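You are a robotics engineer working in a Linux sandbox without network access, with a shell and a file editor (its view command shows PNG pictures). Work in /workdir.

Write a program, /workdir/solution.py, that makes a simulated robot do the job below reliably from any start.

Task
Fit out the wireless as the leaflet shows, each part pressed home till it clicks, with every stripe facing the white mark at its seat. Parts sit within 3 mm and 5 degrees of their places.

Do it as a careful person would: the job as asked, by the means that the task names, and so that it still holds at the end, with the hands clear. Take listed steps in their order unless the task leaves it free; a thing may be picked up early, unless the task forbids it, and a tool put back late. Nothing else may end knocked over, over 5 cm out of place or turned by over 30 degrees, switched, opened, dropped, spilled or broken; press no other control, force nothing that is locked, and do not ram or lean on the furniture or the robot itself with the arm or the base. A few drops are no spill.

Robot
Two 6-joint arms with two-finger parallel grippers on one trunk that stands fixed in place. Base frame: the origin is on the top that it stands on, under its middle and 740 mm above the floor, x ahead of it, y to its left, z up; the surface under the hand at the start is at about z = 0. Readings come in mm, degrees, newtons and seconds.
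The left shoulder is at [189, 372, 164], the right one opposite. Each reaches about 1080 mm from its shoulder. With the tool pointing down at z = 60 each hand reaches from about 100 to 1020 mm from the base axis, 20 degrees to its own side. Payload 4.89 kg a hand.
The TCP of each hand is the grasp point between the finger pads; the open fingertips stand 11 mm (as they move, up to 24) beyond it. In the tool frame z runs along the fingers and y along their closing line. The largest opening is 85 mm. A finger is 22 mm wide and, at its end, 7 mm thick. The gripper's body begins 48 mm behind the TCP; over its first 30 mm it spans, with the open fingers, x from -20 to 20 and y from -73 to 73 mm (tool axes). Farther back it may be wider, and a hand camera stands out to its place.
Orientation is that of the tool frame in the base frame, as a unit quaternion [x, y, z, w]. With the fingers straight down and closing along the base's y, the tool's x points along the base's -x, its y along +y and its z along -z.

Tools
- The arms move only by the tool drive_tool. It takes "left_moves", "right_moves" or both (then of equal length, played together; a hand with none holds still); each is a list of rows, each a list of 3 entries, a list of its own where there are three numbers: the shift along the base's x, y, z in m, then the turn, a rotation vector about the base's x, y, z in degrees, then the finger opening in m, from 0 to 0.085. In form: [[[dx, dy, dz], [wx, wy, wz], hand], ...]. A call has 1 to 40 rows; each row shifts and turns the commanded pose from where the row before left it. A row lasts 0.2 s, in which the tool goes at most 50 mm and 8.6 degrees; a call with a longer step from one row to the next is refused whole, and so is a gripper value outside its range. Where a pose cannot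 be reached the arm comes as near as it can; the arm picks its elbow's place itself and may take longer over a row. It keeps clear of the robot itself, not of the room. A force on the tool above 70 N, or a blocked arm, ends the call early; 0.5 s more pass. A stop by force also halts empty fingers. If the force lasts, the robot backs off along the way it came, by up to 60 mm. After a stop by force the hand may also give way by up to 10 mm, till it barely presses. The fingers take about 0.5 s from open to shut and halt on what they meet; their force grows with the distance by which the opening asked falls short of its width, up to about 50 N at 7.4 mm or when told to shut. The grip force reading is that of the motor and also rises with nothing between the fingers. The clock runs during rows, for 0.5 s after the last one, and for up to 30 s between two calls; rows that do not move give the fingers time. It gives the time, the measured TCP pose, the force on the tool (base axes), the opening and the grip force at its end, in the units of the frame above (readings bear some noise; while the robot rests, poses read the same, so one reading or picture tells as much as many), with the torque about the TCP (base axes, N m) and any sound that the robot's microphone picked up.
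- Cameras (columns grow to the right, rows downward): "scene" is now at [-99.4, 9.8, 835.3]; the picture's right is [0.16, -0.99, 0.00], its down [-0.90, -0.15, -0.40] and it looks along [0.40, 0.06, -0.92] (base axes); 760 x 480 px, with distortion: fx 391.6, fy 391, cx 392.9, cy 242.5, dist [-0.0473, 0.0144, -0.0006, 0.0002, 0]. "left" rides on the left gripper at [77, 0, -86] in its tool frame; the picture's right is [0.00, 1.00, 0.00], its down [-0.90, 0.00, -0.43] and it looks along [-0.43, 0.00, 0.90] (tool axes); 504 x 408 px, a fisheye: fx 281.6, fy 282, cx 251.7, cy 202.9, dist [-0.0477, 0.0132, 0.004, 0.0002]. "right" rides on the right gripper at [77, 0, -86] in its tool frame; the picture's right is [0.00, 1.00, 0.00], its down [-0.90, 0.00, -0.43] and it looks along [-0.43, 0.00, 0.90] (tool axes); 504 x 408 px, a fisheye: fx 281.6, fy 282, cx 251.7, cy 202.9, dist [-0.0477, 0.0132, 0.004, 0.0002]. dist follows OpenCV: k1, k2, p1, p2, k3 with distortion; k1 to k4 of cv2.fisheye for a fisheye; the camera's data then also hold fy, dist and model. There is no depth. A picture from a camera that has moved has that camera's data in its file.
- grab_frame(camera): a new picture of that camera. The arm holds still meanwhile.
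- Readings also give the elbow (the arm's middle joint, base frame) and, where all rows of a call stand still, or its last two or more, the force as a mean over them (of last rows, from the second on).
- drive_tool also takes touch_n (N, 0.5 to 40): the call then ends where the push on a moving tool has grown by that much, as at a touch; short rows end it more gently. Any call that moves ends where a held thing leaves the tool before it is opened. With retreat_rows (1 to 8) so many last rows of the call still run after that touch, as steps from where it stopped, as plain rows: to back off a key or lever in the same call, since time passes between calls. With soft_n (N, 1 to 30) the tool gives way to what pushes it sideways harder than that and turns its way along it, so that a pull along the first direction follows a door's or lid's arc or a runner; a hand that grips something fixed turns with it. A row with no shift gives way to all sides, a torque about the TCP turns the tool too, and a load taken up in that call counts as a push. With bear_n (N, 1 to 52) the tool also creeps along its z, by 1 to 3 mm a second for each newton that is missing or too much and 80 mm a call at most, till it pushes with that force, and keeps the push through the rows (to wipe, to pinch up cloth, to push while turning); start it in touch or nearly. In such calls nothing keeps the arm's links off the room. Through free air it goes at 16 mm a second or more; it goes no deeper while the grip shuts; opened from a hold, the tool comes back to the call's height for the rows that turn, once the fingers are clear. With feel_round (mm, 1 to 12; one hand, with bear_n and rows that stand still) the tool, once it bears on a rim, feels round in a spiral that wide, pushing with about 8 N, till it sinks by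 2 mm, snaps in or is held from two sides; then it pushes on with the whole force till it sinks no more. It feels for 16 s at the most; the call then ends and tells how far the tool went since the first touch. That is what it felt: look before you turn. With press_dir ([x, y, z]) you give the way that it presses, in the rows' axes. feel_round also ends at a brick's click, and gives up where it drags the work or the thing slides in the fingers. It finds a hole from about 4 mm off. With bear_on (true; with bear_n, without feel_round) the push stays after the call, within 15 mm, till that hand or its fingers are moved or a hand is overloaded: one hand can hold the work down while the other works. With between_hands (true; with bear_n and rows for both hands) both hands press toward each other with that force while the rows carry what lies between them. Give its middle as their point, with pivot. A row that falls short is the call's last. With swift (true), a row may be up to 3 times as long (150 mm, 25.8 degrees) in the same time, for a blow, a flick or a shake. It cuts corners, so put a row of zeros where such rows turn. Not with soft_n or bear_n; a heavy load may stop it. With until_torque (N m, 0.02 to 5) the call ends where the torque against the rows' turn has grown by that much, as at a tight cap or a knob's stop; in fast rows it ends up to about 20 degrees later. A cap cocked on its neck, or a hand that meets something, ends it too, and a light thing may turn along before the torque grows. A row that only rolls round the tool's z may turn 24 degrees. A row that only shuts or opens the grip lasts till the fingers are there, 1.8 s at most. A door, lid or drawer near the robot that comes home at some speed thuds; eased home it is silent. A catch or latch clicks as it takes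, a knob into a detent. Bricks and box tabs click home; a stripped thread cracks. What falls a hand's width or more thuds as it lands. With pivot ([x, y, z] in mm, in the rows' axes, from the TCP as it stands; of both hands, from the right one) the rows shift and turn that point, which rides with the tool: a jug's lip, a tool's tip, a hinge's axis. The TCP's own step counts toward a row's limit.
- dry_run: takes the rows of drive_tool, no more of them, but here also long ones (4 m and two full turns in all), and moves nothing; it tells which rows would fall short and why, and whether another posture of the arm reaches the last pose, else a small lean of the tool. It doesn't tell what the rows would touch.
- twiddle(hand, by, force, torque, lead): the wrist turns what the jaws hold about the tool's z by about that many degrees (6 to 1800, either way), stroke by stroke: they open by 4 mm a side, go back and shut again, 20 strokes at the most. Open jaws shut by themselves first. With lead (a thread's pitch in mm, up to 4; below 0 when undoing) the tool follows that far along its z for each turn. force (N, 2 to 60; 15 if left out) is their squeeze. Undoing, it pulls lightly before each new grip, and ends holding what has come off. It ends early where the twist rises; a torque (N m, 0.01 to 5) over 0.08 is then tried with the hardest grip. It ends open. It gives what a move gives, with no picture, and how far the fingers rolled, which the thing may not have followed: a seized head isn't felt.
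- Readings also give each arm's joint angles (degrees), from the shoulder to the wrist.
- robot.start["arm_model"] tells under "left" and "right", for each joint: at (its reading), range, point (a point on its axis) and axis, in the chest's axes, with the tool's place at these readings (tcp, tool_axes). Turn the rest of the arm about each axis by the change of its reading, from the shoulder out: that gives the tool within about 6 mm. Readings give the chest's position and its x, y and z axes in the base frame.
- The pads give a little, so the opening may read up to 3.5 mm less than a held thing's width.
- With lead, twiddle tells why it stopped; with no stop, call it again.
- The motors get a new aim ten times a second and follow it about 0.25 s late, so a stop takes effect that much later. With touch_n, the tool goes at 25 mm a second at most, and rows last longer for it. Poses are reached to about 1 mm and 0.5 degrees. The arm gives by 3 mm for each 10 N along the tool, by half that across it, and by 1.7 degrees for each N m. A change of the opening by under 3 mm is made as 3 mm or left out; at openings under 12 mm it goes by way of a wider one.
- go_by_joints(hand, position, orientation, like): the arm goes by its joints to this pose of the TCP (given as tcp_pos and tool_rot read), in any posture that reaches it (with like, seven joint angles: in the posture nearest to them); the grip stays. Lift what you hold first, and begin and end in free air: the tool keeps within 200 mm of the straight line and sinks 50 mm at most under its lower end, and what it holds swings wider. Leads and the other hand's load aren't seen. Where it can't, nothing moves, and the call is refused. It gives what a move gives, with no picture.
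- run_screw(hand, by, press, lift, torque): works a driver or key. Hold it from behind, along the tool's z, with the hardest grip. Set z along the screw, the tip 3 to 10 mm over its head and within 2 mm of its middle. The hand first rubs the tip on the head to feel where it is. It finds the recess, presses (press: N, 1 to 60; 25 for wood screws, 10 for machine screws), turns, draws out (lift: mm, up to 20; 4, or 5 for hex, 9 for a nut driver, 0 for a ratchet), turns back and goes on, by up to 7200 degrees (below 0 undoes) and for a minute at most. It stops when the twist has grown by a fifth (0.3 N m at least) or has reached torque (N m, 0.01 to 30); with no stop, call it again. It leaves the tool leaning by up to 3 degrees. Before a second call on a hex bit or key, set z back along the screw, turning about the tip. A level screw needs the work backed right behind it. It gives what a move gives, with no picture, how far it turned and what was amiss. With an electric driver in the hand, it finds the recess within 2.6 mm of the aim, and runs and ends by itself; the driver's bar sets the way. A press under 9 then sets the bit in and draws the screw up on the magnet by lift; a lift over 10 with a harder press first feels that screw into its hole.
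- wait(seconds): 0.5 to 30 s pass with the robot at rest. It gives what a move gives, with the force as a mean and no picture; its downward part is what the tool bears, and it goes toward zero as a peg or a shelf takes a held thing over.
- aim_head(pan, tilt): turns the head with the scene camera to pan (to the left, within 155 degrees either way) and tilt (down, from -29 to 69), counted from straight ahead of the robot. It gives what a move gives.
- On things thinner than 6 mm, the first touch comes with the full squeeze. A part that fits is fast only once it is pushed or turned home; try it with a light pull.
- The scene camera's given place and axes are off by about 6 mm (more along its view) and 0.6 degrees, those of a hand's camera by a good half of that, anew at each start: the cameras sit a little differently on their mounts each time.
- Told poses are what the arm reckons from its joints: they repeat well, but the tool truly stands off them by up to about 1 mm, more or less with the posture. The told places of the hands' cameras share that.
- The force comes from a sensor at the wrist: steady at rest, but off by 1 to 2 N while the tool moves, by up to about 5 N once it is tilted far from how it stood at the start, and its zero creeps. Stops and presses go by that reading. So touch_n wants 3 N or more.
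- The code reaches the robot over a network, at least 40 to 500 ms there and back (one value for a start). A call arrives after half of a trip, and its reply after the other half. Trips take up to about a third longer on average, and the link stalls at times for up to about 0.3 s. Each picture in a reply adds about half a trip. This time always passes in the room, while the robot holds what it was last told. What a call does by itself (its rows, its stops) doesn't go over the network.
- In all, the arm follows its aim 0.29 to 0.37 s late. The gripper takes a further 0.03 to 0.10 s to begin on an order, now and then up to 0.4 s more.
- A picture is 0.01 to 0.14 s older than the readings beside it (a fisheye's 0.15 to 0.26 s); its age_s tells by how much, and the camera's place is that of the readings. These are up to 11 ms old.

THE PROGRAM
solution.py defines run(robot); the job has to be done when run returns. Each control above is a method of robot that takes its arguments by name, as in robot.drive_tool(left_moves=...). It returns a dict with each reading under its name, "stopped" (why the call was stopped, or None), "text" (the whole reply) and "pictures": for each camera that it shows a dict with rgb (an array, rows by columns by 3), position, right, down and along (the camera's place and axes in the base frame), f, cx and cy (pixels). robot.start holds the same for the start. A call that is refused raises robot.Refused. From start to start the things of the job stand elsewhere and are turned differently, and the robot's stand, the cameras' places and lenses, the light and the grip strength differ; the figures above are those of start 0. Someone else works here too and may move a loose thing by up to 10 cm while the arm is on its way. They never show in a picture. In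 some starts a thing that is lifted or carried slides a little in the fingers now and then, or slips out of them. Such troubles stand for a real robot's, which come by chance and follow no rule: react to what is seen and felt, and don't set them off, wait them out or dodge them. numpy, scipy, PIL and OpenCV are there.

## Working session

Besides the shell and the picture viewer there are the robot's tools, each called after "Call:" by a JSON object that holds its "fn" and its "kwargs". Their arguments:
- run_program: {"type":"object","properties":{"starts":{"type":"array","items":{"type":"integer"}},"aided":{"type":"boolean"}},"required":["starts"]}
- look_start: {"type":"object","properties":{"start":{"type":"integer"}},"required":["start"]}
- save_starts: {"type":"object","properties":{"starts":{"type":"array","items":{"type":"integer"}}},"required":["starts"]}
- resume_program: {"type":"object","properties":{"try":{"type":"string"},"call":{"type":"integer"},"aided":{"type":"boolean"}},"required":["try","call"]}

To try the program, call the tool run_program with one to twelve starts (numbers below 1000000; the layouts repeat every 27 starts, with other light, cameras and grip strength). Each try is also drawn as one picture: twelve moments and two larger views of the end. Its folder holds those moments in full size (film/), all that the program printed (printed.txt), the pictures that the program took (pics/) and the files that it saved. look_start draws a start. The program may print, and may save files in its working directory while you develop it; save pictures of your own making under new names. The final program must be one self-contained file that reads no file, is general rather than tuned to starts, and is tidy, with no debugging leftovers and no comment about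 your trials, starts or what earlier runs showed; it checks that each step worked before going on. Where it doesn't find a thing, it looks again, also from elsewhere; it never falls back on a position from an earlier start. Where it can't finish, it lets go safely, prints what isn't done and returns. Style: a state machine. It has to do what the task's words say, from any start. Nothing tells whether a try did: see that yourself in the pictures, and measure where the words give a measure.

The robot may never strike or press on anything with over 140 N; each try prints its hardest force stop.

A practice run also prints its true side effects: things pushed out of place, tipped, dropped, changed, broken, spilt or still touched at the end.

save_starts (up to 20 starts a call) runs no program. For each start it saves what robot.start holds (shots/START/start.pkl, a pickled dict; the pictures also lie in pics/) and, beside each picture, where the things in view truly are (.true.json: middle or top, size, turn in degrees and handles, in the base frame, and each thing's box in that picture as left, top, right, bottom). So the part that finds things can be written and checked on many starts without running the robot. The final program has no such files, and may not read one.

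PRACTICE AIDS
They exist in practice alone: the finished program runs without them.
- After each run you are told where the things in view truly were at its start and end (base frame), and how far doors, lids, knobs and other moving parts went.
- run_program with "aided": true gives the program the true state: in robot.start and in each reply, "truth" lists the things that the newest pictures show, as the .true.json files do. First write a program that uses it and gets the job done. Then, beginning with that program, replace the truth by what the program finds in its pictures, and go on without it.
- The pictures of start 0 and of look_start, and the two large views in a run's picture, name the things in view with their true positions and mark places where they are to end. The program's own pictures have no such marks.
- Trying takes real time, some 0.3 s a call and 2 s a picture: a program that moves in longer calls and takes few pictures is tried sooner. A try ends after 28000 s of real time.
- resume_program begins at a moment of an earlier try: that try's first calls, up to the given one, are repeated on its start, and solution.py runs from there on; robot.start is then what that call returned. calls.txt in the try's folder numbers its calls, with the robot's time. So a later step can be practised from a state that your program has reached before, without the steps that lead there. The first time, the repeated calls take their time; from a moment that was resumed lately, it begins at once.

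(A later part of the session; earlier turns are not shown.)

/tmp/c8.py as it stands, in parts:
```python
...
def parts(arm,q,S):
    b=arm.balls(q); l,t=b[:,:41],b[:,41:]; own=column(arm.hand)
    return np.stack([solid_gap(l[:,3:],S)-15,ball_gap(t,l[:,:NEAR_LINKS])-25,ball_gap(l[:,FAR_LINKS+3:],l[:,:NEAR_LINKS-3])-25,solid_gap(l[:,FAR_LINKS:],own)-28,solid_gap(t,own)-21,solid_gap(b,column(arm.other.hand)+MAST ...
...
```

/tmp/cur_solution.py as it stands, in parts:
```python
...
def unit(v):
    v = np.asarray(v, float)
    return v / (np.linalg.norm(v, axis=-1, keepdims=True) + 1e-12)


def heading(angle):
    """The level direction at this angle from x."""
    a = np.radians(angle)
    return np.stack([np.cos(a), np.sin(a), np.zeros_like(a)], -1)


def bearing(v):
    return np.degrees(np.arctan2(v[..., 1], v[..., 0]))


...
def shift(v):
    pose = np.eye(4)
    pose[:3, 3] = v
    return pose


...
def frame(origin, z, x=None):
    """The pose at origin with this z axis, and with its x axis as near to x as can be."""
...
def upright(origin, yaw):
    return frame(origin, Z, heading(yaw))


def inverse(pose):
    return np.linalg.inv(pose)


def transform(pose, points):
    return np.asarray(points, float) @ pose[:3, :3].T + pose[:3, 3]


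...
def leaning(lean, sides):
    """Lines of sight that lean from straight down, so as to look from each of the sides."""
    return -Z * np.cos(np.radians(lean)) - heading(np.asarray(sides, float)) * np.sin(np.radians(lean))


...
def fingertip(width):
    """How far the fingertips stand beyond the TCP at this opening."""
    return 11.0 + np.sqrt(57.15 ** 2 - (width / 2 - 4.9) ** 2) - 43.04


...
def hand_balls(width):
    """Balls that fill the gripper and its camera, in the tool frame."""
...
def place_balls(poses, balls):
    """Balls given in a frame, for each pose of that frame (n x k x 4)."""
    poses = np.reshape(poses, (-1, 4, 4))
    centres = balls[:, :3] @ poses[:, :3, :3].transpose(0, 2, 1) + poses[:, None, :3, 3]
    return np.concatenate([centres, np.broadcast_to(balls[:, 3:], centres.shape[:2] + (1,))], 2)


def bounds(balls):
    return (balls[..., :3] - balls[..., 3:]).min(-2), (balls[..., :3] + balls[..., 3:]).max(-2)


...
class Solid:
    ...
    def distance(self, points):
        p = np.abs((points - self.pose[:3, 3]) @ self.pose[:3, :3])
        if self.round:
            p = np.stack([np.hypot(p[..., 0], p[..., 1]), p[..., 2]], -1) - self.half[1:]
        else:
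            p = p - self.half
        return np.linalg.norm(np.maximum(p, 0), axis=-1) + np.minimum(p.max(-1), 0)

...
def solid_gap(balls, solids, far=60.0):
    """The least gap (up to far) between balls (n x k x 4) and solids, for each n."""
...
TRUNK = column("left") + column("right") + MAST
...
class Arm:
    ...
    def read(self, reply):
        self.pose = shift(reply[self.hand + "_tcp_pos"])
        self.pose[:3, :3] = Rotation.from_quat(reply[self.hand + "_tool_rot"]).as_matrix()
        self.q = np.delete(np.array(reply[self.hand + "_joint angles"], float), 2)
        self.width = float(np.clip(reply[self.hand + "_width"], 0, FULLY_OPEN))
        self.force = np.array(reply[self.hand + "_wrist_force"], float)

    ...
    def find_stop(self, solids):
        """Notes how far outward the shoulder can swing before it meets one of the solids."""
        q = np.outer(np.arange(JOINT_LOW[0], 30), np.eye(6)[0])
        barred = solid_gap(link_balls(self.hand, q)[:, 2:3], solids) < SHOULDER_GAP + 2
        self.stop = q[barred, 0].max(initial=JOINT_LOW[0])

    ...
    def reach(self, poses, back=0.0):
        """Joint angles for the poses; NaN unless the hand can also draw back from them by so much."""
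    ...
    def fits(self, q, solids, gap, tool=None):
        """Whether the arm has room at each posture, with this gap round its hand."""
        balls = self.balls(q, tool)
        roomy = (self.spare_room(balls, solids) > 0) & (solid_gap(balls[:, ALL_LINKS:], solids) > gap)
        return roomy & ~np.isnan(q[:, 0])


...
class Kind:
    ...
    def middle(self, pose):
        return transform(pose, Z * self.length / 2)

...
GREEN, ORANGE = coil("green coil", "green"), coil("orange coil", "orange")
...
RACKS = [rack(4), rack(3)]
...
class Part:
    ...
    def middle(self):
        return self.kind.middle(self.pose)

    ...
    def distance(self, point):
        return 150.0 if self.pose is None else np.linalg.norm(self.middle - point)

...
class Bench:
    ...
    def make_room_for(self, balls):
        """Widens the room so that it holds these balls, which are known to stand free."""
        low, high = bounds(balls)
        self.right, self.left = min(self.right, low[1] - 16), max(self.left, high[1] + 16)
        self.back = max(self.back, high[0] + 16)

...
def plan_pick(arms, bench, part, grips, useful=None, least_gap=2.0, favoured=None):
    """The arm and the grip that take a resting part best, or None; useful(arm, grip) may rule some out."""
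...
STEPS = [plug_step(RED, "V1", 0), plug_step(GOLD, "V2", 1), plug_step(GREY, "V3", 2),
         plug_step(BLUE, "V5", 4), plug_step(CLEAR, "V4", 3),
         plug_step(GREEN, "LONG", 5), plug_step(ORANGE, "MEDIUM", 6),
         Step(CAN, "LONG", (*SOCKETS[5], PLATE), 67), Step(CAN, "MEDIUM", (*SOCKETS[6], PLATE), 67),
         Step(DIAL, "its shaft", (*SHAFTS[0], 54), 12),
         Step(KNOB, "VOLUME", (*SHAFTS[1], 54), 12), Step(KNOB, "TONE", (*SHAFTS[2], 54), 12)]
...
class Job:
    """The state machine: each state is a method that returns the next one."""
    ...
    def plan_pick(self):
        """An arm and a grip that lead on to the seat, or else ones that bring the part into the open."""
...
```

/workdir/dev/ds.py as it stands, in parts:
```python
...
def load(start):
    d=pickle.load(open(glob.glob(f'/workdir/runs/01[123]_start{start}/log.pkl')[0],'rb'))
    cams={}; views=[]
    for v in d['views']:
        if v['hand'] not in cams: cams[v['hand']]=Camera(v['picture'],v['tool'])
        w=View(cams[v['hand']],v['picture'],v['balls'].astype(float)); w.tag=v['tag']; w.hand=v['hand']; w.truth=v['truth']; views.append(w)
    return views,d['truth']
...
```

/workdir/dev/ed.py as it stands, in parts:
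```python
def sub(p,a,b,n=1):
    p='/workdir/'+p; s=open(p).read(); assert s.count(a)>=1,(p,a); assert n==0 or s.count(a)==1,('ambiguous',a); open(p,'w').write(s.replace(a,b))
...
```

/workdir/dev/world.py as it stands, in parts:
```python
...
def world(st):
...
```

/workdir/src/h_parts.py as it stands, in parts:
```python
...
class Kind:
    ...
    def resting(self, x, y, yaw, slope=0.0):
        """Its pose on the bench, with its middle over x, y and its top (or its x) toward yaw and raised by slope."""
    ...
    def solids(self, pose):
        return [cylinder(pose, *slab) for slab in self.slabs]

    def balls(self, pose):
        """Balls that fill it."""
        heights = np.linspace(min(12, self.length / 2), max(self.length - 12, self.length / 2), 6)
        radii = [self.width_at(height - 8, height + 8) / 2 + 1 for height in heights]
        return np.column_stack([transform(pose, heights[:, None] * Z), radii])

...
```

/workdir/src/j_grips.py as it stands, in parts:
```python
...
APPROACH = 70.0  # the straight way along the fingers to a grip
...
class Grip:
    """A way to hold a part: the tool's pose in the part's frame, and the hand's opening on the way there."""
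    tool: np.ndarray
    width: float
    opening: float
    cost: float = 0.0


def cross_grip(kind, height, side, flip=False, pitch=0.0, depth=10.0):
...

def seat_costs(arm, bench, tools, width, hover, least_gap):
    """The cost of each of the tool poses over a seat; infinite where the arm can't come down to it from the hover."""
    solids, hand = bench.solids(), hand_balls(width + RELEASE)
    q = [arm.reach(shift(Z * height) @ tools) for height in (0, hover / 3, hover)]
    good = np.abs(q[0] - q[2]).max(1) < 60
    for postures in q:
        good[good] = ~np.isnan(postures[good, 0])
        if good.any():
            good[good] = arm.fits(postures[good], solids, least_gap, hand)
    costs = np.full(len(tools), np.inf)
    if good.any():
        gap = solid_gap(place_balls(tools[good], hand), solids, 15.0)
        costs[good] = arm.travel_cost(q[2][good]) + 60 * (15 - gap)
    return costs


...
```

```bash
cd /workdir && sed -n 200,379p src/e_motion.py; sed -n 1,75p src/l_hands.py; grep -n "def lay_down" -A45 src/m_job.py
```

```text
    def feel(self, arm, goal, force):
        """Goes slowly toward a pose. Returns whether a touch ended the way."""
        return not self.run_rows(arm, as_rows(arm.pose, pose_line(arm.pose, goal, 20)), touch_n=force)

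    def push_home(self, arm, free, most_way):
        """Pushes down harder and harder, yielding sideways, till a click. Free is the force read in free air.

        Returns whether it clicked; it gives up once the hand has sunk by most_way, or at the hardest push.
        """
        top = arm.pose[2, 3]
        while not self.clicked() and arm.force[2] - free[2] < HARDEST_PUSH and top - arm.pose[2, 3] < most_way:
            step = np.append(np.clip(0.05 * (arm.force - free)[:2], -0.4, 0.4), -2.0)
            if not self.run_rows(arm, [(step, np.zeros(3))] * 2, rest=1):
                break
            print('  push', round(arm.pose[2, 3] - top, 1), arm.force, self.heard)  # DEV
        self.ease_off(arm, free)
        return self.clicked()

    def ease_off(self, arm, free):
        """Raises the hand till it no longer pushes down."""
        self.run_rows(arm, [(Z * (GIVE * max(arm.force[2] - free[2], 0) + 0.4), np.zeros(3))], rest=2)

    def swivel(self, arm, axis, angle, step=4.0, **options):
        """Turns the hand about the upright through a point. Returns whether it got all the way."""
        turns = spins(np.linspace(0, angle, int(np.ceil(abs(angle) / step)) + 1))
        poses = shift(axis) @ turns @ shift(-axis) @ arm.pose
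        return self.run_rows(arm, [difference(a, b) for a, b in zip(poses, poses[1:])], **options)

    def roll(self, arm, angle):
        """Rolls the hand to this angle of its last joint."""
        by = angle - arm.roll
        count = int(np.ceil(abs(by) / 20))
        if count and not self.run_rows(arm, [(np.zeros(3), arm.pose[:3, 2] * by / count)] * count, 3):
            raise Trouble(f"the {arm.hand} hand was stopped: {self.stopped}")

    def set_opening(self, arm, opening):
        opening = float(np.clip(opening, 0, FULLY_OPEN))
        if abs(opening - arm.opening) > 0.5:
            arm.opening = opening
            self.run_rows(arm, [], rest=3)

    def look(self, arm):
        picture = self.robot.grab_frame(camera=arm.hand)["pictures"][arm.hand]
        balls = np.concatenate([each.balls(tool=hand_balls(each.width))[0] for each in self.arms])
        return View(arm.camera, picture, balls)

    def route(self, arm, goal, mind_other):
        """Joint angles along a free way to the goal's, or None. The margins are less only near a tight end."""
        solids, tool, other = self.bench.solids(), arm.tool_balls(), arm.other.balls()

        def gaps(q):
            balls = arm.balls(q, tool)
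            return np.stack([arm.spare_room(balls, solids), solid_gap(balls[:, ALL_LINKS:], solids),
                             ball_gap(balls, other) if mind_other else np.full(len(q), 60.0)], 1)

        ends = np.array([arm.q, goal])
        at_ends, margins = gaps(ends) - 2, [0.0, TRANSIT_GAP, ARMS_GAP + arm.caution]
        for widening in (0.08, 0.0):
            def free(q):
                away = np.linalg.norm((q[:, None] - ends) * JOINT_TRAVEL, axis=2, keepdims=True)
                return np.all(gaps(q) >= np.minimum(margins, (at_ends + widening * away).min(1)), 1)

            way = self.find_way(arm, goal, free)
            if way is not None:
                return way
        return None

    def find_way(self, arm, goal, free):
        """The straight way by the joints, or else the shortest detour, whose postures are all free; or None."""
        direct = joint_line(arm.q, goal, 30)
        if free(direct).all():
            return direct
        nodes = self.waypoints(arm, goal)
        nodes = np.concatenate([[arm.q, goal], nodes[free(nodes)]])
        lengths = np.linalg.norm((nodes[:, None] - nodes) * JOINT_TRAVEL, axis=2) + 60
        lengths[0, 1] = lengths[1, 0] = np.inf
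        passed = set()
        for _ in range(120):
            before = dijkstra(lengths, indices=1, return_predecessors=True)[1]
            if before[0] < 0:
                break
            chain = [0]
            while chain[-1] != 1:
                chain.append(before[chain[-1]])
            for a, b in zip(chain, chain[1:]):
                if (a, b) not in passed:
                    if not free(joint_line(nodes[a], nodes[b], 30)).all():
                        lengths[a, b] = lengths[b, a] = np.inf
                        break
                    passed.add((a, b))
            else:
                return np.concatenate([joint_line(nodes[a], nodes[b], 30) for a, b in zip(chain, chain[1:])])
        return None

    def waypoints(self, arm, goal):
        """Postures that a detour may pass: the ends and the way between them, raised and scattered; and parked ones."""
        shares = np.concatenate([[0, 0, 0, 1, 1, 1], self.rng.uniform(0, 1, 90)])[:, None]
        q = arm.q + shares * (goal - arm.q)
        q[6:66] += self.rng.normal(0, 1, (60, 6)) * [12, 8, 8, 10, 8, 15]
        q[66:, 0] += self.rng.uniform(-45, 20, 30)
        q[66:, 1:5] = self.rng.choice(PARKED, 30)[:, 1:5]
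        poses = tool_poses(arm.hand, q)
        poses[:66, 2, 3] += np.concatenate([[50, 120, 220] * 2, self.rng.uniform(0, 220, 60)])
        q = joint_angles(arm.hand, poses)
        return q[~np.isnan(q[:, 0])]

    def go_along(self, arm, way, last, rest):
        fine = np.concatenate([joint_line(a, b, 8) for a, b in zip([arm.q, *way], way)])
        poses = tool_poses(arm.hand, fine)
        poses[-1] = poses[-1] if last is None else last
        self.follow(arm, poses, rest)

    def make_way(self, arm, balls):
        """Parks the arm clear of the balls (n x k x 4), unless it is clear of them already."""
        balls = balls[::max(1, len(balls) // 12)][None, :, :].reshape(1, -1, 4)
        if ball_gap(arm.balls(), balls, 80.0)[0] >= 48 + arm.other.caution:
            return
        parked = PARKED.copy()
        parked[:, 5] = arm.q[5]
        parked = parked[arm.fits(parked, self.bench.solids(), TRANSIT_GAP)]
        places = arm.balls(parked)
        gap = np.minimum(ball_gap(places, balls, 80.0), ball_gap(places, arm.other.balls(), 80.0))
        cost = np.where(gap > ARMS_GAP, arm.travel_cost(parked) - 30 * gap, np.inf)
        for best in np.argsort(cost)[:3]:
            way = self.route(arm, parked[best], True) if np.isfinite(cost[best]) else None
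            if way is not None:
                return self.go_along(arm, way, None, 1)

    def travel(self, arm, goal, rest=2, keep_other=False, then=None):
        """Goes to a pose by a free way. The other arm makes way, also for the poses in then, unless it is kept."""
        q = joint_angles(arm.hand, goal)[0]
        way = None if np.isnan(q[0]) else self.route(arm, q, keep_other)
        if way is not None and not keep_other:
            swept = arm.balls(way)
            later = [] if then is None else [arm.balls(joint_angles(arm.hand, then))]
            self.make_way(arm.other, np.concatenate([swept[::-1]] + later))
            gaps = ball_gap(swept, arm.other.balls())
            if gaps.min() < ARMS_GAP + arm.caution:
                way = self.route(arm, q, True) if gaps[-1] > TRANSIT_GAP else None
        if way is None:
            arm.shunned += [] if keep_other else [q]
            raise NoWay(f"no free way for the {arm.hand} arm")
        self.go_along(arm, way, goal, rest)

    def travel_to_any(self, goals, **options):
        """Goes to the first of the goals (arm, pose) to which there is a way, and returns that arm."""
        for arm, pose in itertools.islice(goals, 6):
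            try:
                self.travel(arm, pose, **options)
                return arm
            except NoWay:
                continue
        raise NoWay("no place to go to can be reached")

    def viewpoints(self, arms, target, distances, sights, costs=0.0, holder=None, held=None):
        """Arms and poses that show the target along one of the sights, the handiest first.

        The costs go with the sights. The arm keeps clear of the balls in holder and held, the sight of the former.
        """
        yaws, solids = np.arange(0, 360, 24), self.bench.solids()
        costs = np.tile(np.repeat(np.broadcast_to(costs, len(sights)), len(yaws)), len(distances))

        def options(arm):
            poses = arm.camera.aims(target, distances, sights, yaws)
            q, eyes = arm.reach(poses), (poses @ arm.camera.mount)[:, :3, 3]

            def test(batch):
                balls, out = arm.balls(q[batch]), eyes[batch] - target
                sight = beads(target + 45 * unit(out), target + 0.7 * out, 6, 14)
                good = arm.fits(q[batch], solids, TRANSIT_GAP - 5) & (ball_gap(sight, balls[:, :ALL_LINKS]) > 10)
                good &= solid_gap(sight, TRUNK + self.bench.tall_things()) > 0
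                if holder is not None:
                    good &= ball_gap(balls, np.concatenate([holder, held])[None]) > ARMS_GAP + arm.caution
                    good &= ball_gap(sight, holder[None]) > 0
                return good

            total = arm.travel_cost(q) + costs
            return ((total[i], arm.hand, i, arm, poses[i]) for i in in_order(total, test))

        return (option[-2:] for option in heapq.merge(*map(options, arms)))


# ---------------------------------------------------------------- holding a part

PADS = 14.0  # how far beyond the TCP the pads hold a part
SHOWN_ROLLS = np.array([-120.0, 0.0, 120.0])
SIDE_ANGLES = np.arange(-80.0, 81.0)


@dataclass
class Hold:
    """A part in a hand, with its pose in the tool's frame."""
    arm: Arm
    kind: Kind
    pose: np.ndarray
    width: float
    from_top: bool
    stripe_known: bool = False
    just_found: bool = False  # whether it has been looked at from all round since it last gave trouble

    @property
    def place(self):
        return self.arm.pose @ self.pose

    def swung(self, sightings):
        """The likeliest poses that the part may have taken by swinging between the pads and sliding in them.

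        There is one for each angle among them, since clear glass tells little by its colour.
        """
        held_at = transform(inverse(self.pose), Z * PADS)[2]
        turns = np.array([turn(Y * angle) for angle in range(-90, 91, 10)]) @ shift(-self.pose[:3, 3]) @ self.pose
        poses = np.concatenate([shift(Z * depth) @ turns @ shift(-Z * (held_at + slide))
                                for depth in (PADS, PADS + 8) for slide in (-16, -8, 0, 8, 16)])
        off_palm = ball_gap(place_balls(poses, self.kind.balls(WORLD)), hand_balls(self.width)[None, -PALM:]) > 12
        order = np.argsort(-colour_fits(self.kind, sightings, poses))
        order = order[off_palm[order]]
        by_angle = order[np.unique(order % len(turns), return_index=True)[1]]
        return poses[np.union1d(order[:10], by_angle)]

    def put(self, pose):
        self.pose, self.arm.load = pose, self.kind.balls(pose)

    def refit(self, views, slack, shifts=()):
        """Corrects the pose by views of the held part, trying it shifted too. Returns how plainly they show it."""
        guesses = [self.pose] + [self.pose @ shift(by) for by in shifts]
        score, pose = best_fit(self.kind, [(view, self.arm.pose) for view in views], guesses, slack)
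        print('  refit', round(score, 2))  # DEV
        if score > FAINTLY:
            self.put(pose)
        return score


def take(body, arm, kind, grip, from_top):
    """Shuts the hand on a part. Returns the hold, or None if the fingers don't stand at its width."""
    body.set_opening(arm, 0)
    if abs(arm.width - grip.width + 1) > 4:
        return None
    pose = inverse(grip.tool)
    pose[1, 3] -= kind.middle(pose)[1]
    arm.load = kind.balls(pose)
    return Hold(arm, kind, pose, arm.width, from_top)


def let_go(body, arm, spare):
    arm.load = NO_BALLS
    body.set_opening(arm, arm.width + spare)


def pass_on(body, hold, grips, to_top):
    """Passes the part to the other hand, which takes it with one of the grips. Returns the new hold."""
    giver, taker, kind = hold.arm, hold.arm.other, hold.kind
    for place, grip in itertools.islice(plan_pass(giver, body.bench, hold.pose, grips, taker if to_top else giver), 5):
        try:
            body.set_opening(taker, grip.opening)
            body.travel(giver, place @ inverse(hold.pose))
322:    def lay_down(self):
323-        """Lays the part on free wood."""
324-        body, hold, arm = self.body, self.hold, self.hold.arm
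325-        if hold.from_top and hold.kind.lies:
326-            return self.pass_back
327-        places = plan_resting(arm, self.bench, hold.kind, hold.pose, self.last_seen)
328-        body.travel_to_any((arm, shift(Z * APPROACH) @ place @ inverse(hold.pose)) for place in places)
329-        body.feel(arm, shift(-Z * (APPROACH + 6)) @ arm.pose, 4)
330-        self.part.pose, self.hold = hold.kind.resting(*hold.kind.place_of(hold.place)), None
331-        self.part.mouth_known = False
332-        let_go(body, arm, 16)
333-        body.glide(arm, arm.pose @ shift(-Z * APPROACH))
334-        body.forget_shunned()
335-        self.troubles += 1
336-        if self.step.fetches or self.troubles > MOST_TROUBLES:
337-            return self.next_step
338-        if not hold.kind.lies:
339-            self.note_fall(self.part.middle)
340-        return self.approach
341-
342-    def set_down(self):
343-        """Lowers the part by feel, however it sits in the hand, and lets it go; if there is a way, on free wood."""
344-        body, arm, solids = self.body, self.hold.arm, self.bench.solids()
345-        tools = free_places(self.bench, self.last_seen) @ frame(Z * 160, -Z)
346-        q = arm.reach(tools, -140)
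347-        roomy = in_order(arm.travel_cost(q), lambda batch: arm.fits(q[batch], solids, TRANSIT_GAP))
348-        with contextlib.suppress(NoWay):
349-            body.travel_to_any((arm, tools[i]) for i in roomy)
350-        body.feel(arm, shift(-Z * arm.pose[2, 3]) @ arm.pose, 4)
351-        self.note_fall(arm.pose[:3, 3].copy())
352-        let_go(body, arm, 16)
353-        self.raise_hands()
354-        return self.approach if self.troubles <= MOST_TROUBLES else self.next_step
355-
356-    # -- seating
357-
358-    def come_over_seat(self):
359-        body, hold, arm = self.body, self.hold, self.hold.arm
360-        tools, costs = self.seatings(arm, hold.pose, hold.width, not hold.kind.striped)
361-        if not np.isfinite(costs).any():
362-            self.troubles += 1
363-            return self.pass_back if hold.kind.lies else self.lay_down
364-        self.seat_tool = inverse(self.bench.case) @ tools[costs.argmin()]
365-        body.travel(arm, self.over_seat(self.hover), rest=3, then=self.over_seat(0))
366-        if not self.check_case(body.look(arm)):
367-            self.troubles += 1
```

```bash
cd /workdir && cat dev/world.py; cat > dev/moved.py <<'E'
"""moved.py N seed : how often a part that is moved by 5-10 cm has no grip"""
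import sys
_a=sys.argv[1:]; sys.argv=sys.argv[:1]
exec(open('/workdir/dev/world.py').read())
import collections
rng=np.random.default_rng(int(_a[1])); res=collections.Counter(); bad=[]
t0=time.time()
while time.time()-t0<float(_a[0]):
    st=int(rng.integers(27)); b,body=world(st); job=Job(body.robot); job.bench,job.body=b,body
    for a in body.arms: b.make_room_for(a.balls()[0])
    for a in body.arms: a.find_stop([s for step in STEPS for s in step.kind.solids(b.case@step.seat)])
    for rep in range(4):
        k=int(rng.integers(12)); keep=[(p.pose,p.seat) for p in b.parts]
        for i in range(k): b.parts[i].pose,b.parts[i].seat=None,STEPS[i].seat
        part=b.parts[k]; part.mouth_known=True
        for _ in range(50):
            m=part.middle+heading(rng.uniform(0,360))*rng.uniform(50,100)
            pose=part.kind.resting(m[0],m[1],rng.uniform(0,360))
            gap=solid_gap(place_balls(pose,part.kind.skin),b.solids(but=[part])[1:]+TRUNK)[0]
            if gap>6 and m[0]>20: break
        part.pose=pose; job.step,job.part=STEPS[k],part
        if gap>45 and solid_gap(place_balls(pose,part.kind.skin),TRUNK,200)[0]>90 and m[0]<470: res['open']+=1
        else:
            try: arm,grip=job.plan_pick(); res['moving' if job.only_moving else 'direct']+=1
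            except Lost:
                res['none']+=1; bad.append((st,k,pose))
                print(st,k,part.kind.name,m[:2].round(),'gap',round(gap),'trunk',round(solid_gap(place_balls(pose,part.kind.skin),TRUNK,200)[0]),flush=True)
        for p,(a,s) in zip(b.parts,keep): p.pose,p.seat=a,s
print(dict(res)); pickle.dump(bad,open(f'/tmp/bad{_a[1]}.pkl','wb'))
E
export OMP_NUM_THREADS=1 OPENBLAS_NUM_THREADS=1; (python3 dev/moved.py 240 1 > /tmp/m1.txt 2>&1 &) ; sleep 2; python3 dev/moved.py 240 2 > /tmp/m2.txt 2>&1; sleep 15; cat /tmp/m1.txt /tmp/m2.txt; grep -n "^RED\|^GOLD\|^GREY\|^BLUE\|^CLEAR\|^GREEN\|^ORANGE\|^CAN\|^DIAL\|^KNOB\|^COIL" -A2 src/h_parts.py
```

```text
exec(open('/workdir/dev/ds.py').read())
exec(open('/workdir/dev/mock.py').read())
K={'red':RED,'gold':GOLD,'grey':GREY,'blue':BLUE,'clear':CLEAR,'green':GREEN,'orange':ORANGE,'screening':CAN,'tuning':DIAL,'fluted':KNOB}
poses=pickle.load(open('/workdir/dev/poses.pkl','rb')); calib=pickle.load(open('/workdir/dev/calib.pkl','rb'))
def world(st):
    T=pickle.load(open(glob.glob(f'/workdir/runs/01[123]_start{st}/log.pkl')[0],'rb'))['truth']
    b=Bench(); b.unexplored=[]; b.case=calib[st][0]; up=lambda t:upright([*t['centre'][:2],0],t['yaw'])
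    b.fixtures[LEAFLET]=up(tfind(T,'leaflet')[0]); c=[t for t in T if 'coffer' in t['name']][0]; b.fixtures[COFFER]=upright([*c['centre'][:2],0],-84)
    b.fixtures[RACKS[0]]=up(tfind(T,'long valve rack')[0])@shift(-30*X); b.fixtures[RACKS[1]]=up(tfind(T,'short valve rack')[0])
    b.right=c['centre'][1]-220; b.left=max(540,c['centre'][1]+1135); b.edges=(min(b.right,-540),b.left)
    order=[RED,GOLD,GREY,BLUE,CLEAR,GREEN,ORANGE,CAN,DIAL,KNOB]
    b.parts=sorted([Part(K[n],shift(np.r_[(c-K[n].middle(P))[:2],0])@P) for n,P,c in poses[st]],key=lambda p:order.index(p.kind))
    return b,Body(Mock(globals(),st),b)
10 1 gold valve [168. 380.] gap 23 trunk 23
25 7 can [ 125. -317.] gap 23 trunk 22
{'direct': 512, 'open': 244, 'moving': 6, 'none': 2}
21 2 grey valve [146. 357.] gap 9 trunk 9
1 0 red valve [125. 336.] gap 15 trunk 15
19 6 orange coil [ 126. -329.] gap 16 trunk 16
23 1 gold valve [167. 376.] gap 25 trunk 24
15 2 grey valve [164. 366.] gap 24 trunk 24
26 3 blue valve [ 149. -369.] gap 10 trunk 9
{'direct': 319, 'open': 159, 'moving': 4, 'none': 6}
159:RED = valve("red valve", "red", [(34, 14.7), (74, 14.7), (79, 13.2), (82, 10.3), (84, 5)], True, 80, -1)
160:GOLD = valve("gold valve", "gold", [(34, 14.7), (82, 14.7), (87, 13.2), (90, 10.3), (92, 5)], True, 88, -1)
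161:GREY = valve("grey valve", PALE, [(34, 14.6), (66, 18.2), (73, 18.3), (78, 16.8), (84, 12.3), (87, 11.7),
162-                                  (96, 11.5), (98, 9), (99, 5)], True, 83, 3)
163:BLUE = valve("blue valve", "blue", [(34, 14.3), (66, 17.7), (76, 18.1), (80, 17), (86, 12), (89, 11.3),
164-                                    (99, 11.2), (102, 7)], False, 84, 3)
165:CLEAR = valve("clear valve", PALE, [(34, 14.3), (72, 19.3), (85, 19.6), (89, 18), (95, 13), (98, 12),
166-                                    (109, 11.8), (112, 7)], False, 92, 5)
167-ANODE = np.outer(np.arange(54, 83, 4), [0, 0, 1, 0])  # points along the grey plate within the clear valve
168:GREEN, ORANGE = coil("green coil", "green"), coil("orange coil", "orange")
169:CAN = Kind("can", PALE, [(0, 22), (73, 22), (75, 21)], [(0, 22, -1), (0, 22, 0), (74.5, 21.5, 1), (74.5, 21.5, 0)],
170-           75, 0, striped=False, bore=20.0)
171-SKIRT = 3.0
172:DIAL = Kind("dial", "cream", [(0, 24), (SKIRT, 24), (SKIRT, 14.6), (21, 14.6)],
173-            [(0, 24, -1), (SKIRT, 24, 1), (21, 14.6, 1)], 29, side_lean=-27.0)
174:KNOB = Kind("knob", "brown", [(0, 13), (18, 13)], [(0, 13, -1), (18, 13, 1)], 28, striped=False)
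175-
176-SURELY, PLAINLY, FAINTLY = 0.6, 0.53, 0.42  # scores of a part's fit to pictures
```

```bash
cd /workdir && sed -n 124,150p src/i_bench.py; grep -n "def view_of" -A22 src/k_lookout.py; grep -n "def leaning" -A6 src/a_base.py; grep -n "def frame" -A12 src/a_base.py; cat dev/ed.py; cat dev/harness.py; ls dev; cat dev/force_free.txt
```

```text
    def walls(self):
        """The bench's top first, then the bounds of the room."""
        centres = [[0, 0, -2000], [0, self.right - 2000, 0], [0, self.left + 2000, 0], [self.back + 2000, 0, 0]]
        centres += [[BACK_BESIDE + 2000, edge + 2000 * np.sign(edge), 0] for edge in self.edges]
        return [box(WORLD, centre, [4000] * 3) for centre in centres]

    def solids(self, but=()):
        return self.walls() + self.unexplored + self.things(but)

    def find_edges(self, chart):
        """Widens the room to the sides as far as the chart shows the wooden top."""
        front = (chart.cells[0, :, 0] > 150) & (chart.cells[0, :, 0] < 520)
        seen = chart.seen[:, front].sum(1)
        wooden = chart.layer("wood rack")[:, front].sum(1) / np.maximum(seen, 1)
        gain = np.cumsum(np.where(seen > 10, wooden - 0.45, -0.2))
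        ys = chart.cells[:, 0, 1]
        right, left = ys[np.argmin(np.where(ys < 0, gain, np.inf))], ys[np.argmax(np.where(ys > 0, gain, -np.inf))]
        self.edges = (min(self.edges[0], right + 10), max(self.edges[1], left - 10))
        self.right, self.left = min(self.right, self.edges[0]), max(self.left, self.edges[1])
        self.beyond = [box(WORLD, [0, y, 0], [4000, 2000, 1000]) for y in (right - 985, left + 985)]

    def find_fixtures(self, views, things):
        """Finds the things in their order; the racks, which look alike, in the order that fits both best."""
        self.fixtures = {}
        for alike in things:
            chart = Map(views, alike[0].height, WHOLE_BENCH, 4, self.tall_things())
            if alike == [LEAFLET]:
16:    def view_of(self, target, distances, sights=FROM_ABOVE, costs=FROM_ABOVE_COSTS, arms=None):
17-        goals = self.body.viewpoints(arms or self.body.arms, target, distances, sights, costs)
18-        return self.body.look(self.body.travel_to_any(goals, rest=3))
19-
20-    def views_round(self, target, distance):
21-        """Views of a point from three sides, as far as they can be had."""
22-        views, asides = [], np.array([0, -25, 25, -50, 50])
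23-        for side in (60, 180, 300):
24-            sights = np.concatenate([leaning(lean, side + asides) for lean in (34, 20)])
25-            with contextlib.suppress(NoWay):
26-                views.append(self.view_of(target, [distance], sights, np.add.outer([0, 700], 12 * abs(asides)).ravel()))
27-        return views
28-
29-    def tour(self):
30-        """Views that between them show the whole bench, each taken where it adds most to those before."""
31-        body, solids = self.body, self.bench.solids()
32-        cells = grid(np.arange(0, 661, 30), np.arange(-780, 781, 30), 20).reshape(-1, 3)
33-        need = np.where(np.abs(cells[:, 1]) < 660, 2.0, 0.7)
34-
35-        def worth(eye):
36-            return np.clip((55 - angle_between(eye - cells, Z)) / 20, 0, 1)
37-
38-        views, options = [body.look(arm) for arm in body.arms], []
111:def leaning(lean, sides):
112-    """Lines of sight that lean from straight down, so as to look from each of the sides."""
113-    return -Z * np.cos(np.radians(lean)) - heading(np.asarray(sides, float)) * np.sin(np.radians(lean))
67:def frame(origin, z, x=None):
68-    """The pose at origin with this z axis, and with its x axis as near to x as can be."""
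69-    z = unit(z)
70-    if x is None:
71-        x = X if abs(z[0]) < 0.8 else Y
72-    y = unit(np.cross(z, x))
73-    pose = shift(origin)
74-    pose[:3, :3] = np.stack([np.cross(y, z), y, z], 1)
75-    return pose
76-
77-
78-def upright(origin, yaw):
79-    return frame(origin, Z, heading(yaw))
def sub(p,a,b,n=1):
    p='/workdir/'+p; s=open(p).read(); assert s.count(a)>=1,(p,a); assert n==0 or s.count(a)==1,('ambiguous',a); open(p,'w').write(s.replace(a,b))
def cut(p,a,b,new):
    """replace from a up to (not including) b"""
    p='/workdir/'+p; s=open(p).read(); i=s.index(a); j=s.index(b,i+1) if b else len(s); open(p,'w').write(s[:i]+new+s[j:])

# ================= development harness (not part of the final program)
import pickle, time, resource, os
_look = Body.look
LOG, SNAPS = [], []
TRUTH = {}
def _state(): return getattr(Job, 'now', '')
def look(self, arm):
    reply = self.robot.grab_frame(camera=arm.hand); picture = reply["pictures"][arm.hand]
    balls = np.concatenate([each.balls(tool=hand_balls(each.width))[0] for each in self.arms])
    job = Job.me; hold = job.hold
    LOG.append(dict(hand=arm.hand, state=_state(), step=job.step and job.step.kind.name, picture={k: v for k, v in picture.items() if k != 'rgb'}, balls=balls.astype(np.float32),
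                    tools={a.hand: a.pose.copy() for a in self.arms}, correction=arm.camera.correction.copy(), truth=reply.get('truth'), case=job.bench.case,
                    hold=hold and (hold.arm.hand, hold.kind.name, hold.pose.copy()), part=job.part and job.part.pose))
    Job.truth = reply.get('truth') or []
    view = View(arm.camera, picture, balls); view.n = len(LOG) - 1
    return view
Body.look = look
_rows = Body.run_rows
def run_rows(self, arm, steps, rest=2, **o):
    real = self.robot.drive_tool
    def drive(**k):
        r = real(**k); Job.t = r['time']
        press = [l for l in r['text'].splitlines() if 'hardest press' in l]
        if press and press != getattr(Job, 'press_line', None): Job.press_line = press; print('   PRESS', press[0][-6:], r['time'], np.round(r['left_joint angles']), np.round(r['right_joint angles']))
        if r.get('heard') and 'snap' not in str(r['heard']): print('   HEARD', r['heard'], r['time'])
        if r['stopped'] and not {'touch_n', 'bear_n', 'until_torque'} & set(k): print('   STOP', r['stopped'][:160], r['time'])
        if 'short' in r['text']:
            print('   SHORT', [l for l in r['text'].splitlines() if 'short' in l][0][:300], np.round(r['left_joint angles']), np.round(r['right_joint angles']), r['left_tcp_pos'], r['right_tcp_pos'])
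        if 'feel_round' in k or 'until_torque' in k: print('   TEXT', r['stopped'], [l for l in r['text'].splitlines() if not l.startswith(('left_', 'right_', 'chest', 'head', 'time'))])
        return r
    class R: drive_tool = staticmethod(drive)
    keep, self.robot = self.robot, R
    try: return _rows(self, arm, steps, rest, **o)
    finally: self.robot = keep
Body.run_rows = run_rows
def _wrap(name):
    f = getattr(Job, name)
    def g(self):
        Job.now = name
        if name == 'next_step' or VERBOSE: print(f'[{getattr(Job, "t", 0):.0f}s cpu{time.process_time():.0f} #{len(LOG)}] {name}', (self.to_do[0].kind.name if self.to_do else '') if name == 'next_step' else '')
        if name == 'recover':
            b = self.bench
            SNAPS.append(dict(n=len(LOG), case=b.case, room=(b.right, b.left, b.back), edges=b.edges, fixtures=[b.fixtures.get(t) for t in (LEAFLET, COFFER, *RACKS)],
                              parts=[(p.kind.name, p.pose, p.seat, p.mouth_known) for p in b.parts], part=self.part and b.parts.index(self.part), why=str(self.trouble),
                              arms=[(a.pose, a.q, a.width, a.opening, a.load, list(a.shunned), a.caution, a.stop) for a in self.body.arms],
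                              hold=self.hold and (self.hold.arm.hand, self.hold.pose, self.hold.width, self.hold.from_top)))
        out = f(self)
        if name == 'inspect' or (name == 'come_over_seat' and VERBOSE):
            ts = [t for t in Job.truth if self.step.kind.name.split()[0] in t['name'] and 'tilt' in t and 'rack' not in t['name']]
            cs = [t for t in Job.truth if 'case' in t['name']]
            if ts and cs and name == 'inspect':
                C = upright([*cs[0]['centre'][:2], 0], cs[0]['yaw']); t = min(ts, key=lambda t: np.linalg.norm(transform(inverse(C), t['centre'])[:2] - self.step.foot[:2]))
                print('   TRUTH', np.round(transform(inverse(C), t['centre']) - self.step.foot - Z * self.step.kind.length / 2, 1), 'yaw', wrap(t['yaw'] - cs[0]['yaw']), 'tilt', t['tilt'])
        return out
    g.__name__ = name
    setattr(Job, name, g)
VERBOSE = True
for _n in ('start survey plan_ahead next_step search approach grasp find_in_hand pass_to_top pass_back measure lay_down set_down come_over_seat lower feel_round align centre_key turn_dial press tamp inspect recover finish').split(): _wrap(_n)
def run(robot):
    import sys, builtins
    np.set_printoptions(suppress=True, linewidth=200)
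    out = open('trace.txt', 'w', buffering=1); real = builtins.print
    def pr(*a, **k):
        real(*a, **k, file=out)
        if str(a[0]).startswith('Not done'): real(str(a[0])[:110])
    globals()['print'] = pr
    Job.me = job = Job(robot)
    ST = int(os.getcwd().split('start')[-1]) if 'start' in os.getcwd() else -1; print('cwd', os.getcwd())
    if os.path.exists('/workdir/dev/force.py'): exec(open('/workdir/dev/force.py').read(), globals() | locals())
    elif ONLY: job.to_do = [STEPS[i] for i in ONLY]
    try: job.run()
    finally:
        pickle.dump(LOG, open('log.pkl', 'wb')); pickle.dump(SNAPS, open('snaps.pkl', 'wb'))
        real('end', getattr(Job, 't', 0), 'cpu', round(time.process_time()), 'MB', resource.getrusage(0).ru_maxrss // 1024)
an_dry.py
an_dry2.py
calib.pkl
camx.py
canfit.py
cl.py
clearset.py
coils.py
collect1.py
dropstudy.py
ds.py
ed.py
exp_base.py
exp_dry3.py
fallenset.py
findset.py
force_drop.txt
force_flip.txt
force_free.txt
force_old.txt
force_recover.txt
force_setdown.txt
force_wrist.txt
fuzz.py
harness.py
herr.py
holdset.pkl
holdset.py
kin0.py
mock.py
mocktest.py
mockturn.py
moved.py
odd.py
poses.pkl
refall.py
resurvey.py
resurvey2.py
rl.py
show.py
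slides.py
snap.py
stripe_set.py
summ.py
t1.py
t2.py
world.py
yerr.py
rng = np.random.default_rng(ST)
job.to_do = [STEPS[i] for i in (4, 9, 10, 11)]
dropped, freed = [], []
def drop(job=job, rng=rng):
    Job.now = 'drop'
    body, hold, b = job.body, job.hold, job.bench; arm, kind = hold.arm, hold.kind
    goals = []
    for _ in range(400):
        pose = shift([*rng.uniform([220, -400], [480, 400]), 75]) @ turn(Z * rng.uniform(-180, 180)) @ frame(0 * Z, -Z) @ turn(Y * rng.choice([-1, 1]) * rng.uniform(55, 70))
        if not 25 < min(s.distance(pose[:3, 3] * [1, 1, 0] + 15 * Z) for s in b.things()) < 45: continue
        q = arm.reach(pose)
        if arm.fits(q, b.solids(), 12)[0]: goals.append((arm, pose))
    if goals: body.travel_to_any(iter(goals))
    let_go(body, arm, 30); body.run_rows(arm, [], rest=4)
    raise Trouble(f'FORCED DROP {kind.name} {np.round(kind.middle(hold.place))}')
_carry = Job.carry_on
def carry_on(self, drop=drop, dropped=dropped, _carry=_carry, freed=freed):
    if self.only_moving: freed.append(self.step); print('   MOVING with', round(self.grip.width), np.round(self.grip.tool[:3, 1:3].T, 2).tolist())
    if self.step in dropped or self.only_moving or self.step.fetches or self.step.kind.lies: return _carry(self)
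    dropped.append(self.step); return drop
Job.carry_on = carry_on
_tg, _fg = turning_grips, freeing_grips
def tg(part, job=job, freed=freed, _tg=_tg, _fg=_fg, ST=ST):
    if job.step in freed: return _tg(part)
    return [g for g in _fg(part.kind) if ST % 4 == 0 or abs(g.tool[2, 1]) > .9]
import sys as _s; _G = Job.run.__globals__; _G['turning_grips'] = tg
_pass = pass_on; fails = []
def po(body, hold, grips, to_top, _pass=_pass, fails=fails):
    if len(fails) < 3: fails.append(1); raise Shifted('FORCED shifted')
    return _pass(body, hold, grips, to_top)
_G['pass_on'] = po
_ff = Lookout.find_fallen
def ff(self, part, views, area, blank, _ff=_ff):
    _ff(self, part, views, area, blank)
    name = {'can': 'screening can', 'dial': 'tuning dial', 'knob': 'fluted knob'}.get(part.kind.name, part.kind.name)
    print('   FALLEN', part.kind.name, None if part.pose is None else (np.round(part.middle), round(angle_between(part.pose[:3, 2], Z)), part.astray, part.toppled), 'TRUE', [(t['centre'], t['tilt']) for t in Job.truth if t['name'] == name])
Lookout.find_fallen = ff
_fin = Job.finish
def fin(self, _fin=_fin, todo=list(job.to_do)):
    self.done += [s for s in STEPS if s not in todo]; return _fin(self)
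Job.finish = fin
Job.plan_ahead = lambda self: self.next_step
```

```bash
cd /workdir && cp -r src src_051 && python3 - <<'E'
exec(open('dev/ed.py').read())
sub('src/j_grips.py','''    opening: float
    cost: float = 0.0
''','''    opening: float
    cost: float = 0.0
    stroke: np.ndarray = None  # if the fingers only stand behind the part: the way that they are to push it
''')
sub('src/j_grips.py','''def seat_costs(''','''def pushes(bench, part, width=12.0):
    """Ways to set the fingers behind a part and push it out of a tight place; those that free it most cost least."""
    skin, solids = place_balls(part.pose, part.kind.skin)[0], bench.solids(but=[part])[1:] + bench.beyond + TRUNK
    slants = np.concatenate([[-Z]] + [leaning(lean, range(0, 360, 45)) for lean in (20, 40)])
    hands = np.array([frame(0 * Z, slant, heading(roll)) for slant in slants for roll in range(0, 360, 45)])
    hands = hands @ shift(-Z * fingertip(width))
    hands[:, 2, 3] += skin[:, 2].min() + 4 - bounds(place_balls(hands, hand_balls(width)))[0][:, 2]
    for yaw, far in itertools.product(range(0, 360, 15), (60, 100)):
        way = heading(yaw)
        gaps = solid_gap(place_balls([shift(way * done) for done in np.arange(0, far + 1, 10)], skin), solids)
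        if gaps.min() > min(gaps[0], 8) - 4 and gaps[-1] > gaps[0] + 10 and part.middle[0] + far * way[0] > 30:
            behind = upright(part.middle * [1, 1, 0] + way * (np.min((skin[:, :3] - part.middle) @ way) - 22), yaw)
            cost = 60 - gaps[-1] - 30 * abs(way @ part.pose[:3, 2])
            for aside in (0, -7, 7, -14, 14):
                for tool in inverse(part.pose) @ behind @ shift(Y * aside) @ hands:
                    yield Grip(tool, width, width, cost + 2 * abs(aside), way * far)


def plan_push(arms, bench, part):
    """The arm and the push that bring a part out of a tight place best, or None."""
    solids, options = bench.solids(but=[part]), list(pushes(bench, part))

    def goes_through(arm, push):
        tools = np.array([shift(share * push.stroke) for share in np.linspace(0, 1, 9)]) @ part.pose @ push.tool
        q = arm.reach(np.concatenate([tools, tools[-1:] @ shift(-Z * APPROACH)]))
        return arm.fits(q, solids, 1.0, hand_balls(push.opening)).all()

    return plan_pick(arms, bench, part, options, goes_through) if options else None


def seat_costs(''')
E
cat > dev/pushtest.py <<'E'
import sys
_a=sys.argv[1:]; sys.argv=sys.argv[:1]
exec(open('/workdir/dev/world.py').read())
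bad=[x for s in (1,2) for x in pickle.load(open(f'/tmp/bad{s}.pkl','rb'))]+[(275%27,6,ORANGE.resting(127,-503,20))]
for st,k,pose in bad:
    b,body=world(st); job=Job(body.robot); job.bench,job.body=b,body
    for a in body.arms: b.make_room_for(a.balls()[0])
    for a in body.arms: a.find_stop([s for step in STEPS for s in step.kind.solids(b.case@step.seat)])
    for i in range(k): b.parts[i].pose,b.parts[i].seat=None,STEPS[i].seat
    part=b.parts[k]; part.mouth_known=True; part.pose=pose; job.step,job.part=STEPS[k],part
    t=time.process_time(); n=len(list(pushes(b,part))); plan=plan_push(body.arms,b,part); t=time.process_time()-t
    print(st,part.kind.name,part.middle[:2].round(),'yaw',round(bearing(pose[:3,2])),n,'cpu',round(t,1),end=' ')
    if not plan: print('NONE'); continue
    arm,g=plan; tool=pose@g.tool; tip=transform(tool,Z*fingertip(12)); way=unit(g.stroke)
    print(arm.hand,'stroke',g.stroke.round(),'axis',round(float(way@pose[:3,2]),2),'aside',round(float((tip-part.middle)@np.cross(Z,way))),'z',tool[:3,2].round(2),'y.way',round(float(tool[:3,1]@way),2),end=' ')
    part.pose=shift(g.stroke)@pose
    try: job.plan_pick(); print('-> grip',job.only_moving)
    except Lost: print('-> still none')
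E
OMP_NUM_THREADS=1 OPENBLAS_NUM_THREADS=1 timeout 550 python3 dev/pushtest.py
```

```text
10 gold valve [168. 380.] yaw -104 0 cpu 0.2 NONE
25 can [ 125. -317.] yaw -40 10200 cpu 0.3 right stroke [-71.  71.   0.] axis -1.0 aside 0 z [-0.45 -0.45 -0.77] y.way -0.0 -> grip False
21 grey valve [146. 357.] yaw 33 6120 cpu 0.4 left stroke [-50. -87.   0.] axis -0.89 aside 0 z [-0.56  0.32 -0.77] y.way 1.0 -> grip False
1 red valve [125. 336.] yaw -148 5440 cpu 0.5 left stroke [-71. -71.   0.] axis 0.97 aside 0 z [-0.45  0.45 -0.77] y.way 1.0 -> grip False
19 orange coil [ 126. -329.] yaw 124 13600 cpu 0.4 right stroke [-71.  71.   0.] axis 0.98 aside 0 z [-0.45 -0.45 -0.77] y.way 0.61 -> grip False
23 gold valve [167. 376.] yaw 64 2720 cpu 0.3 left stroke [50. 87.  0.] axis 1.0 aside 0 z [-0.56  0.32 -0.77] y.way 0.61 -> grip False
15 grey valve [164. 366.] yaw 53 7480 cpu 0.3 left stroke [71. 71.  0.] axis 0.99 aside 0 z [-0.45  0.45 -0.77] y.way -0.61 -> grip False
26 blue valve [ 149. -369.] yaw -50 2720 cpu 1.0 left stroke [-50.  87.   0.] axis -0.98 aside -7 z [-0.3  -0.17 -0.94] y.way -1.0 -> grip False
5 orange coil [ 127. -503.] yaw 20 17680 cpu 2.5 right stroke [-42. -42.   0.] axis -0.91 aside 7 z [-0.64  0.   -0.77] y.way -0.71 -> still none
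```

```bash
cd /workdir && cat > /tmp/p2.py <<'E'
import sys
sys.argv=sys.argv[:1]
exec(open('/workdir/dev/world.py').read())
bad=pickle.load(open('/tmp/bad1.pkl','rb'))[:1]+[(5,6,ORANGE.resting(127,-503,20))]
_pushes=pushes
for st,k,pose in bad:
    b,body=world(st); job=Job(body.robot); job.bench,job.body=b,body
    for a in body.arms: b.make_room_for(a.balls()[0])
    for a in body.arms: a.find_stop([s for step in STEPS for s in step.kind.solids(b.case@step.seat)])
    for i in range(k): b.parts[i].pose,b.parts[i].seat=None,STEPS[i].seat
    part=b.parts[k]; part.mouth_known=True; part.pose=pose; job.step,job.part=STEPS[k],part
    print(st,part.kind.name,part.middle.round(),[(p.kind.name,p.middle[:2].round()) for p in b.parts if p.pose is not None and p is not part and p.distance(part.middle)<200],[ (v[:2,3].round(),round(bearing(v[:3,0]))) for t,v in b.fixtures.items() if t in RACKS],b.right,b.left)
    skin=place_balls(pose,part.kind.skin)[0]; S=b.solids(but=[part])[1:]+TRUNK
    allp=list(_pushes(b,part))
    if not allp:
        for yaw in range(0,360,15): print(yaw,solid_gap(place_balls([shift(heading(yaw)*d) for d in range(0,101,10)],skin),S).round())
    for s in sorted({tuple(g.stroke.round()) for g in allp}):
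        sub=[g for g in allp if tuple(g.stroke.round())==s]
        pushes=lambda *a:sub
        part.pose=pose; plan=plan_push(body.arms,b,part)
        if not plan: print(s,'no'); continue
        part.pose=shift(s)@pose
        try: job.plan_pick(); r='grip'
        except Lost: r='none'
        print(s,round(plan[1].cost),r,plan[0].reach(pose@plan[1].tool).round())
E
OMP_NUM_THREADS=1 OPENBLAS_NUM_THREADS=1 timeout 550 python3 /tmp/p2.py | sed 's/np.float64//g'
```

```text
10 gold valve [168. 380.  15.] [('grey valve', array([168., 244.]))] [(array([275., 401.]), -86), (array([ 266., -265.]), -90)] -645.0 710.0
0 [ 23.  33.  38.  28.  18.   8.  -2. -10. -11. -11. -11.]
15 [ 23.  32.  38.  29.  19.   9.  -1.  -8. -11. -11. -11.]
30 [ 23.  31.  38.  31.  22.  13.   4.  -5. -11. -11. -11.]
45 [23. 29. 34. 35. 28. 20. 13.  5. -2. -8. -8.]
60 [23. 27. 29. 32. 35. 30. 24. 19. 13.  8.  6.]
75 [23. 24. 24. 25. 25. 25. 26. 28. 31. 32. 31.]
90 [23. 21. 19. 17. 14. 12. 11. 10. 11. 12. 15.]
105 [ 23.  19.  14.  10.   5.  -0.  -5.  -8. -10. -11. -11.]
120 [ 23.  17.  10.   3.  -4. -11. -16. -22. -23. -27. -27.]
135 [ 23.  15.   7.  -2. -10. -17. -22. -28. -29. -30. -30.]
150 [ 23.  14.   5.  -5. -14. -22. -26. -29. -31. -31. -31.]
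165 [ 23.  13.   3.  -7. -16. -23. -29. -31. -31. -31. -31.]
180 [ 23.  14.   4.  -6. -15. -23. -27. -29. -31. -31. -31.]
195 [ 23.  15.   6.  -3. -12. -18. -23. -29. -29. -31. -31.]
210 [ 23.  16.   9.   2.  -5. -12. -16. -19. -21. -23. -25.]
225 [23. 18. 13.  8.  3.  0. -2. -4. -5. -4. -3.]
240 [23. 21. 18. 15. 14. 13. 14.  9.  5.  1. -3.]
255 [ 23.  23.  23.  23.  24.  20.  10.   1.  -9. -11. -16.]
270 [ 23.  26.  28.  31.  29.  19.   9.  -1. -11. -15. -15.]
285 [23. 28. 33. 38. 31. 22. 12.  2. -4. -9. -9.]
300 [23. 30. 37. 44. 35. 27. 19. 10.  2. -2. -5.]
315 [23. 32. 41. 38. 32. 25. 19. 12.  5. -1. -6.]
330 [ 23.  33.  41.  33.  25.  17.   8.  -0.  -6. -11. -11.]
345 [ 23.  33.  39.  30.  20.  11.   1.  -6. -11. -11. -11.]
5 orange coil [ 127. -503.   16.] [] [(array([216., 380.]), -90), (array([ 216., -265.]), -90)] -645.0 710.0
((-87.0), (-50.0), (0.0)) no
((-71.0), (-71.0), (0.0)) no
((-50.0), (-87.0), (0.0)) no
((-42.0), (-42.0), (0.0)) 11 none [[-37.  -8. 152. 110. 113. -30.]]
((-30.0), (-52.0), (0.0)) no
((-26.0), (-97.0), (0.0)) no
((-16.0), (-58.0), (0.0)) no
((-0.0), (-100.0), (0.0)) no
((-0.0), (-60.0), (0.0)) no
((16.0), (-58.0), (0.0)) no
((26.0), (-97.0), (0.0)) no
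((30.0), (-52.0), (0.0)) no
((42.0), (-42.0), (0.0)) no
((50.0), (-87.0), (0.0)) no
((52.0), (-30.0), (0.0)) no
((52.0), (30.0), (0.0)) no
((58.0), (-16.0), (0.0)) no
((58.0), (16.0), (0.0)) no
((60.0), (0.0), (0.0)) no
((71.0), (-71.0), (0.0)) no
((71.0), (71.0), (0.0)) no
((87.0), (-50.0), (0.0)) no
((87.0), (50.0), (0.0)) no
((97.0), (-26.0), (0.0)) no
((97.0), (26.0), (0.0)) no
((100.0), (0.0), (0.0)) no
```

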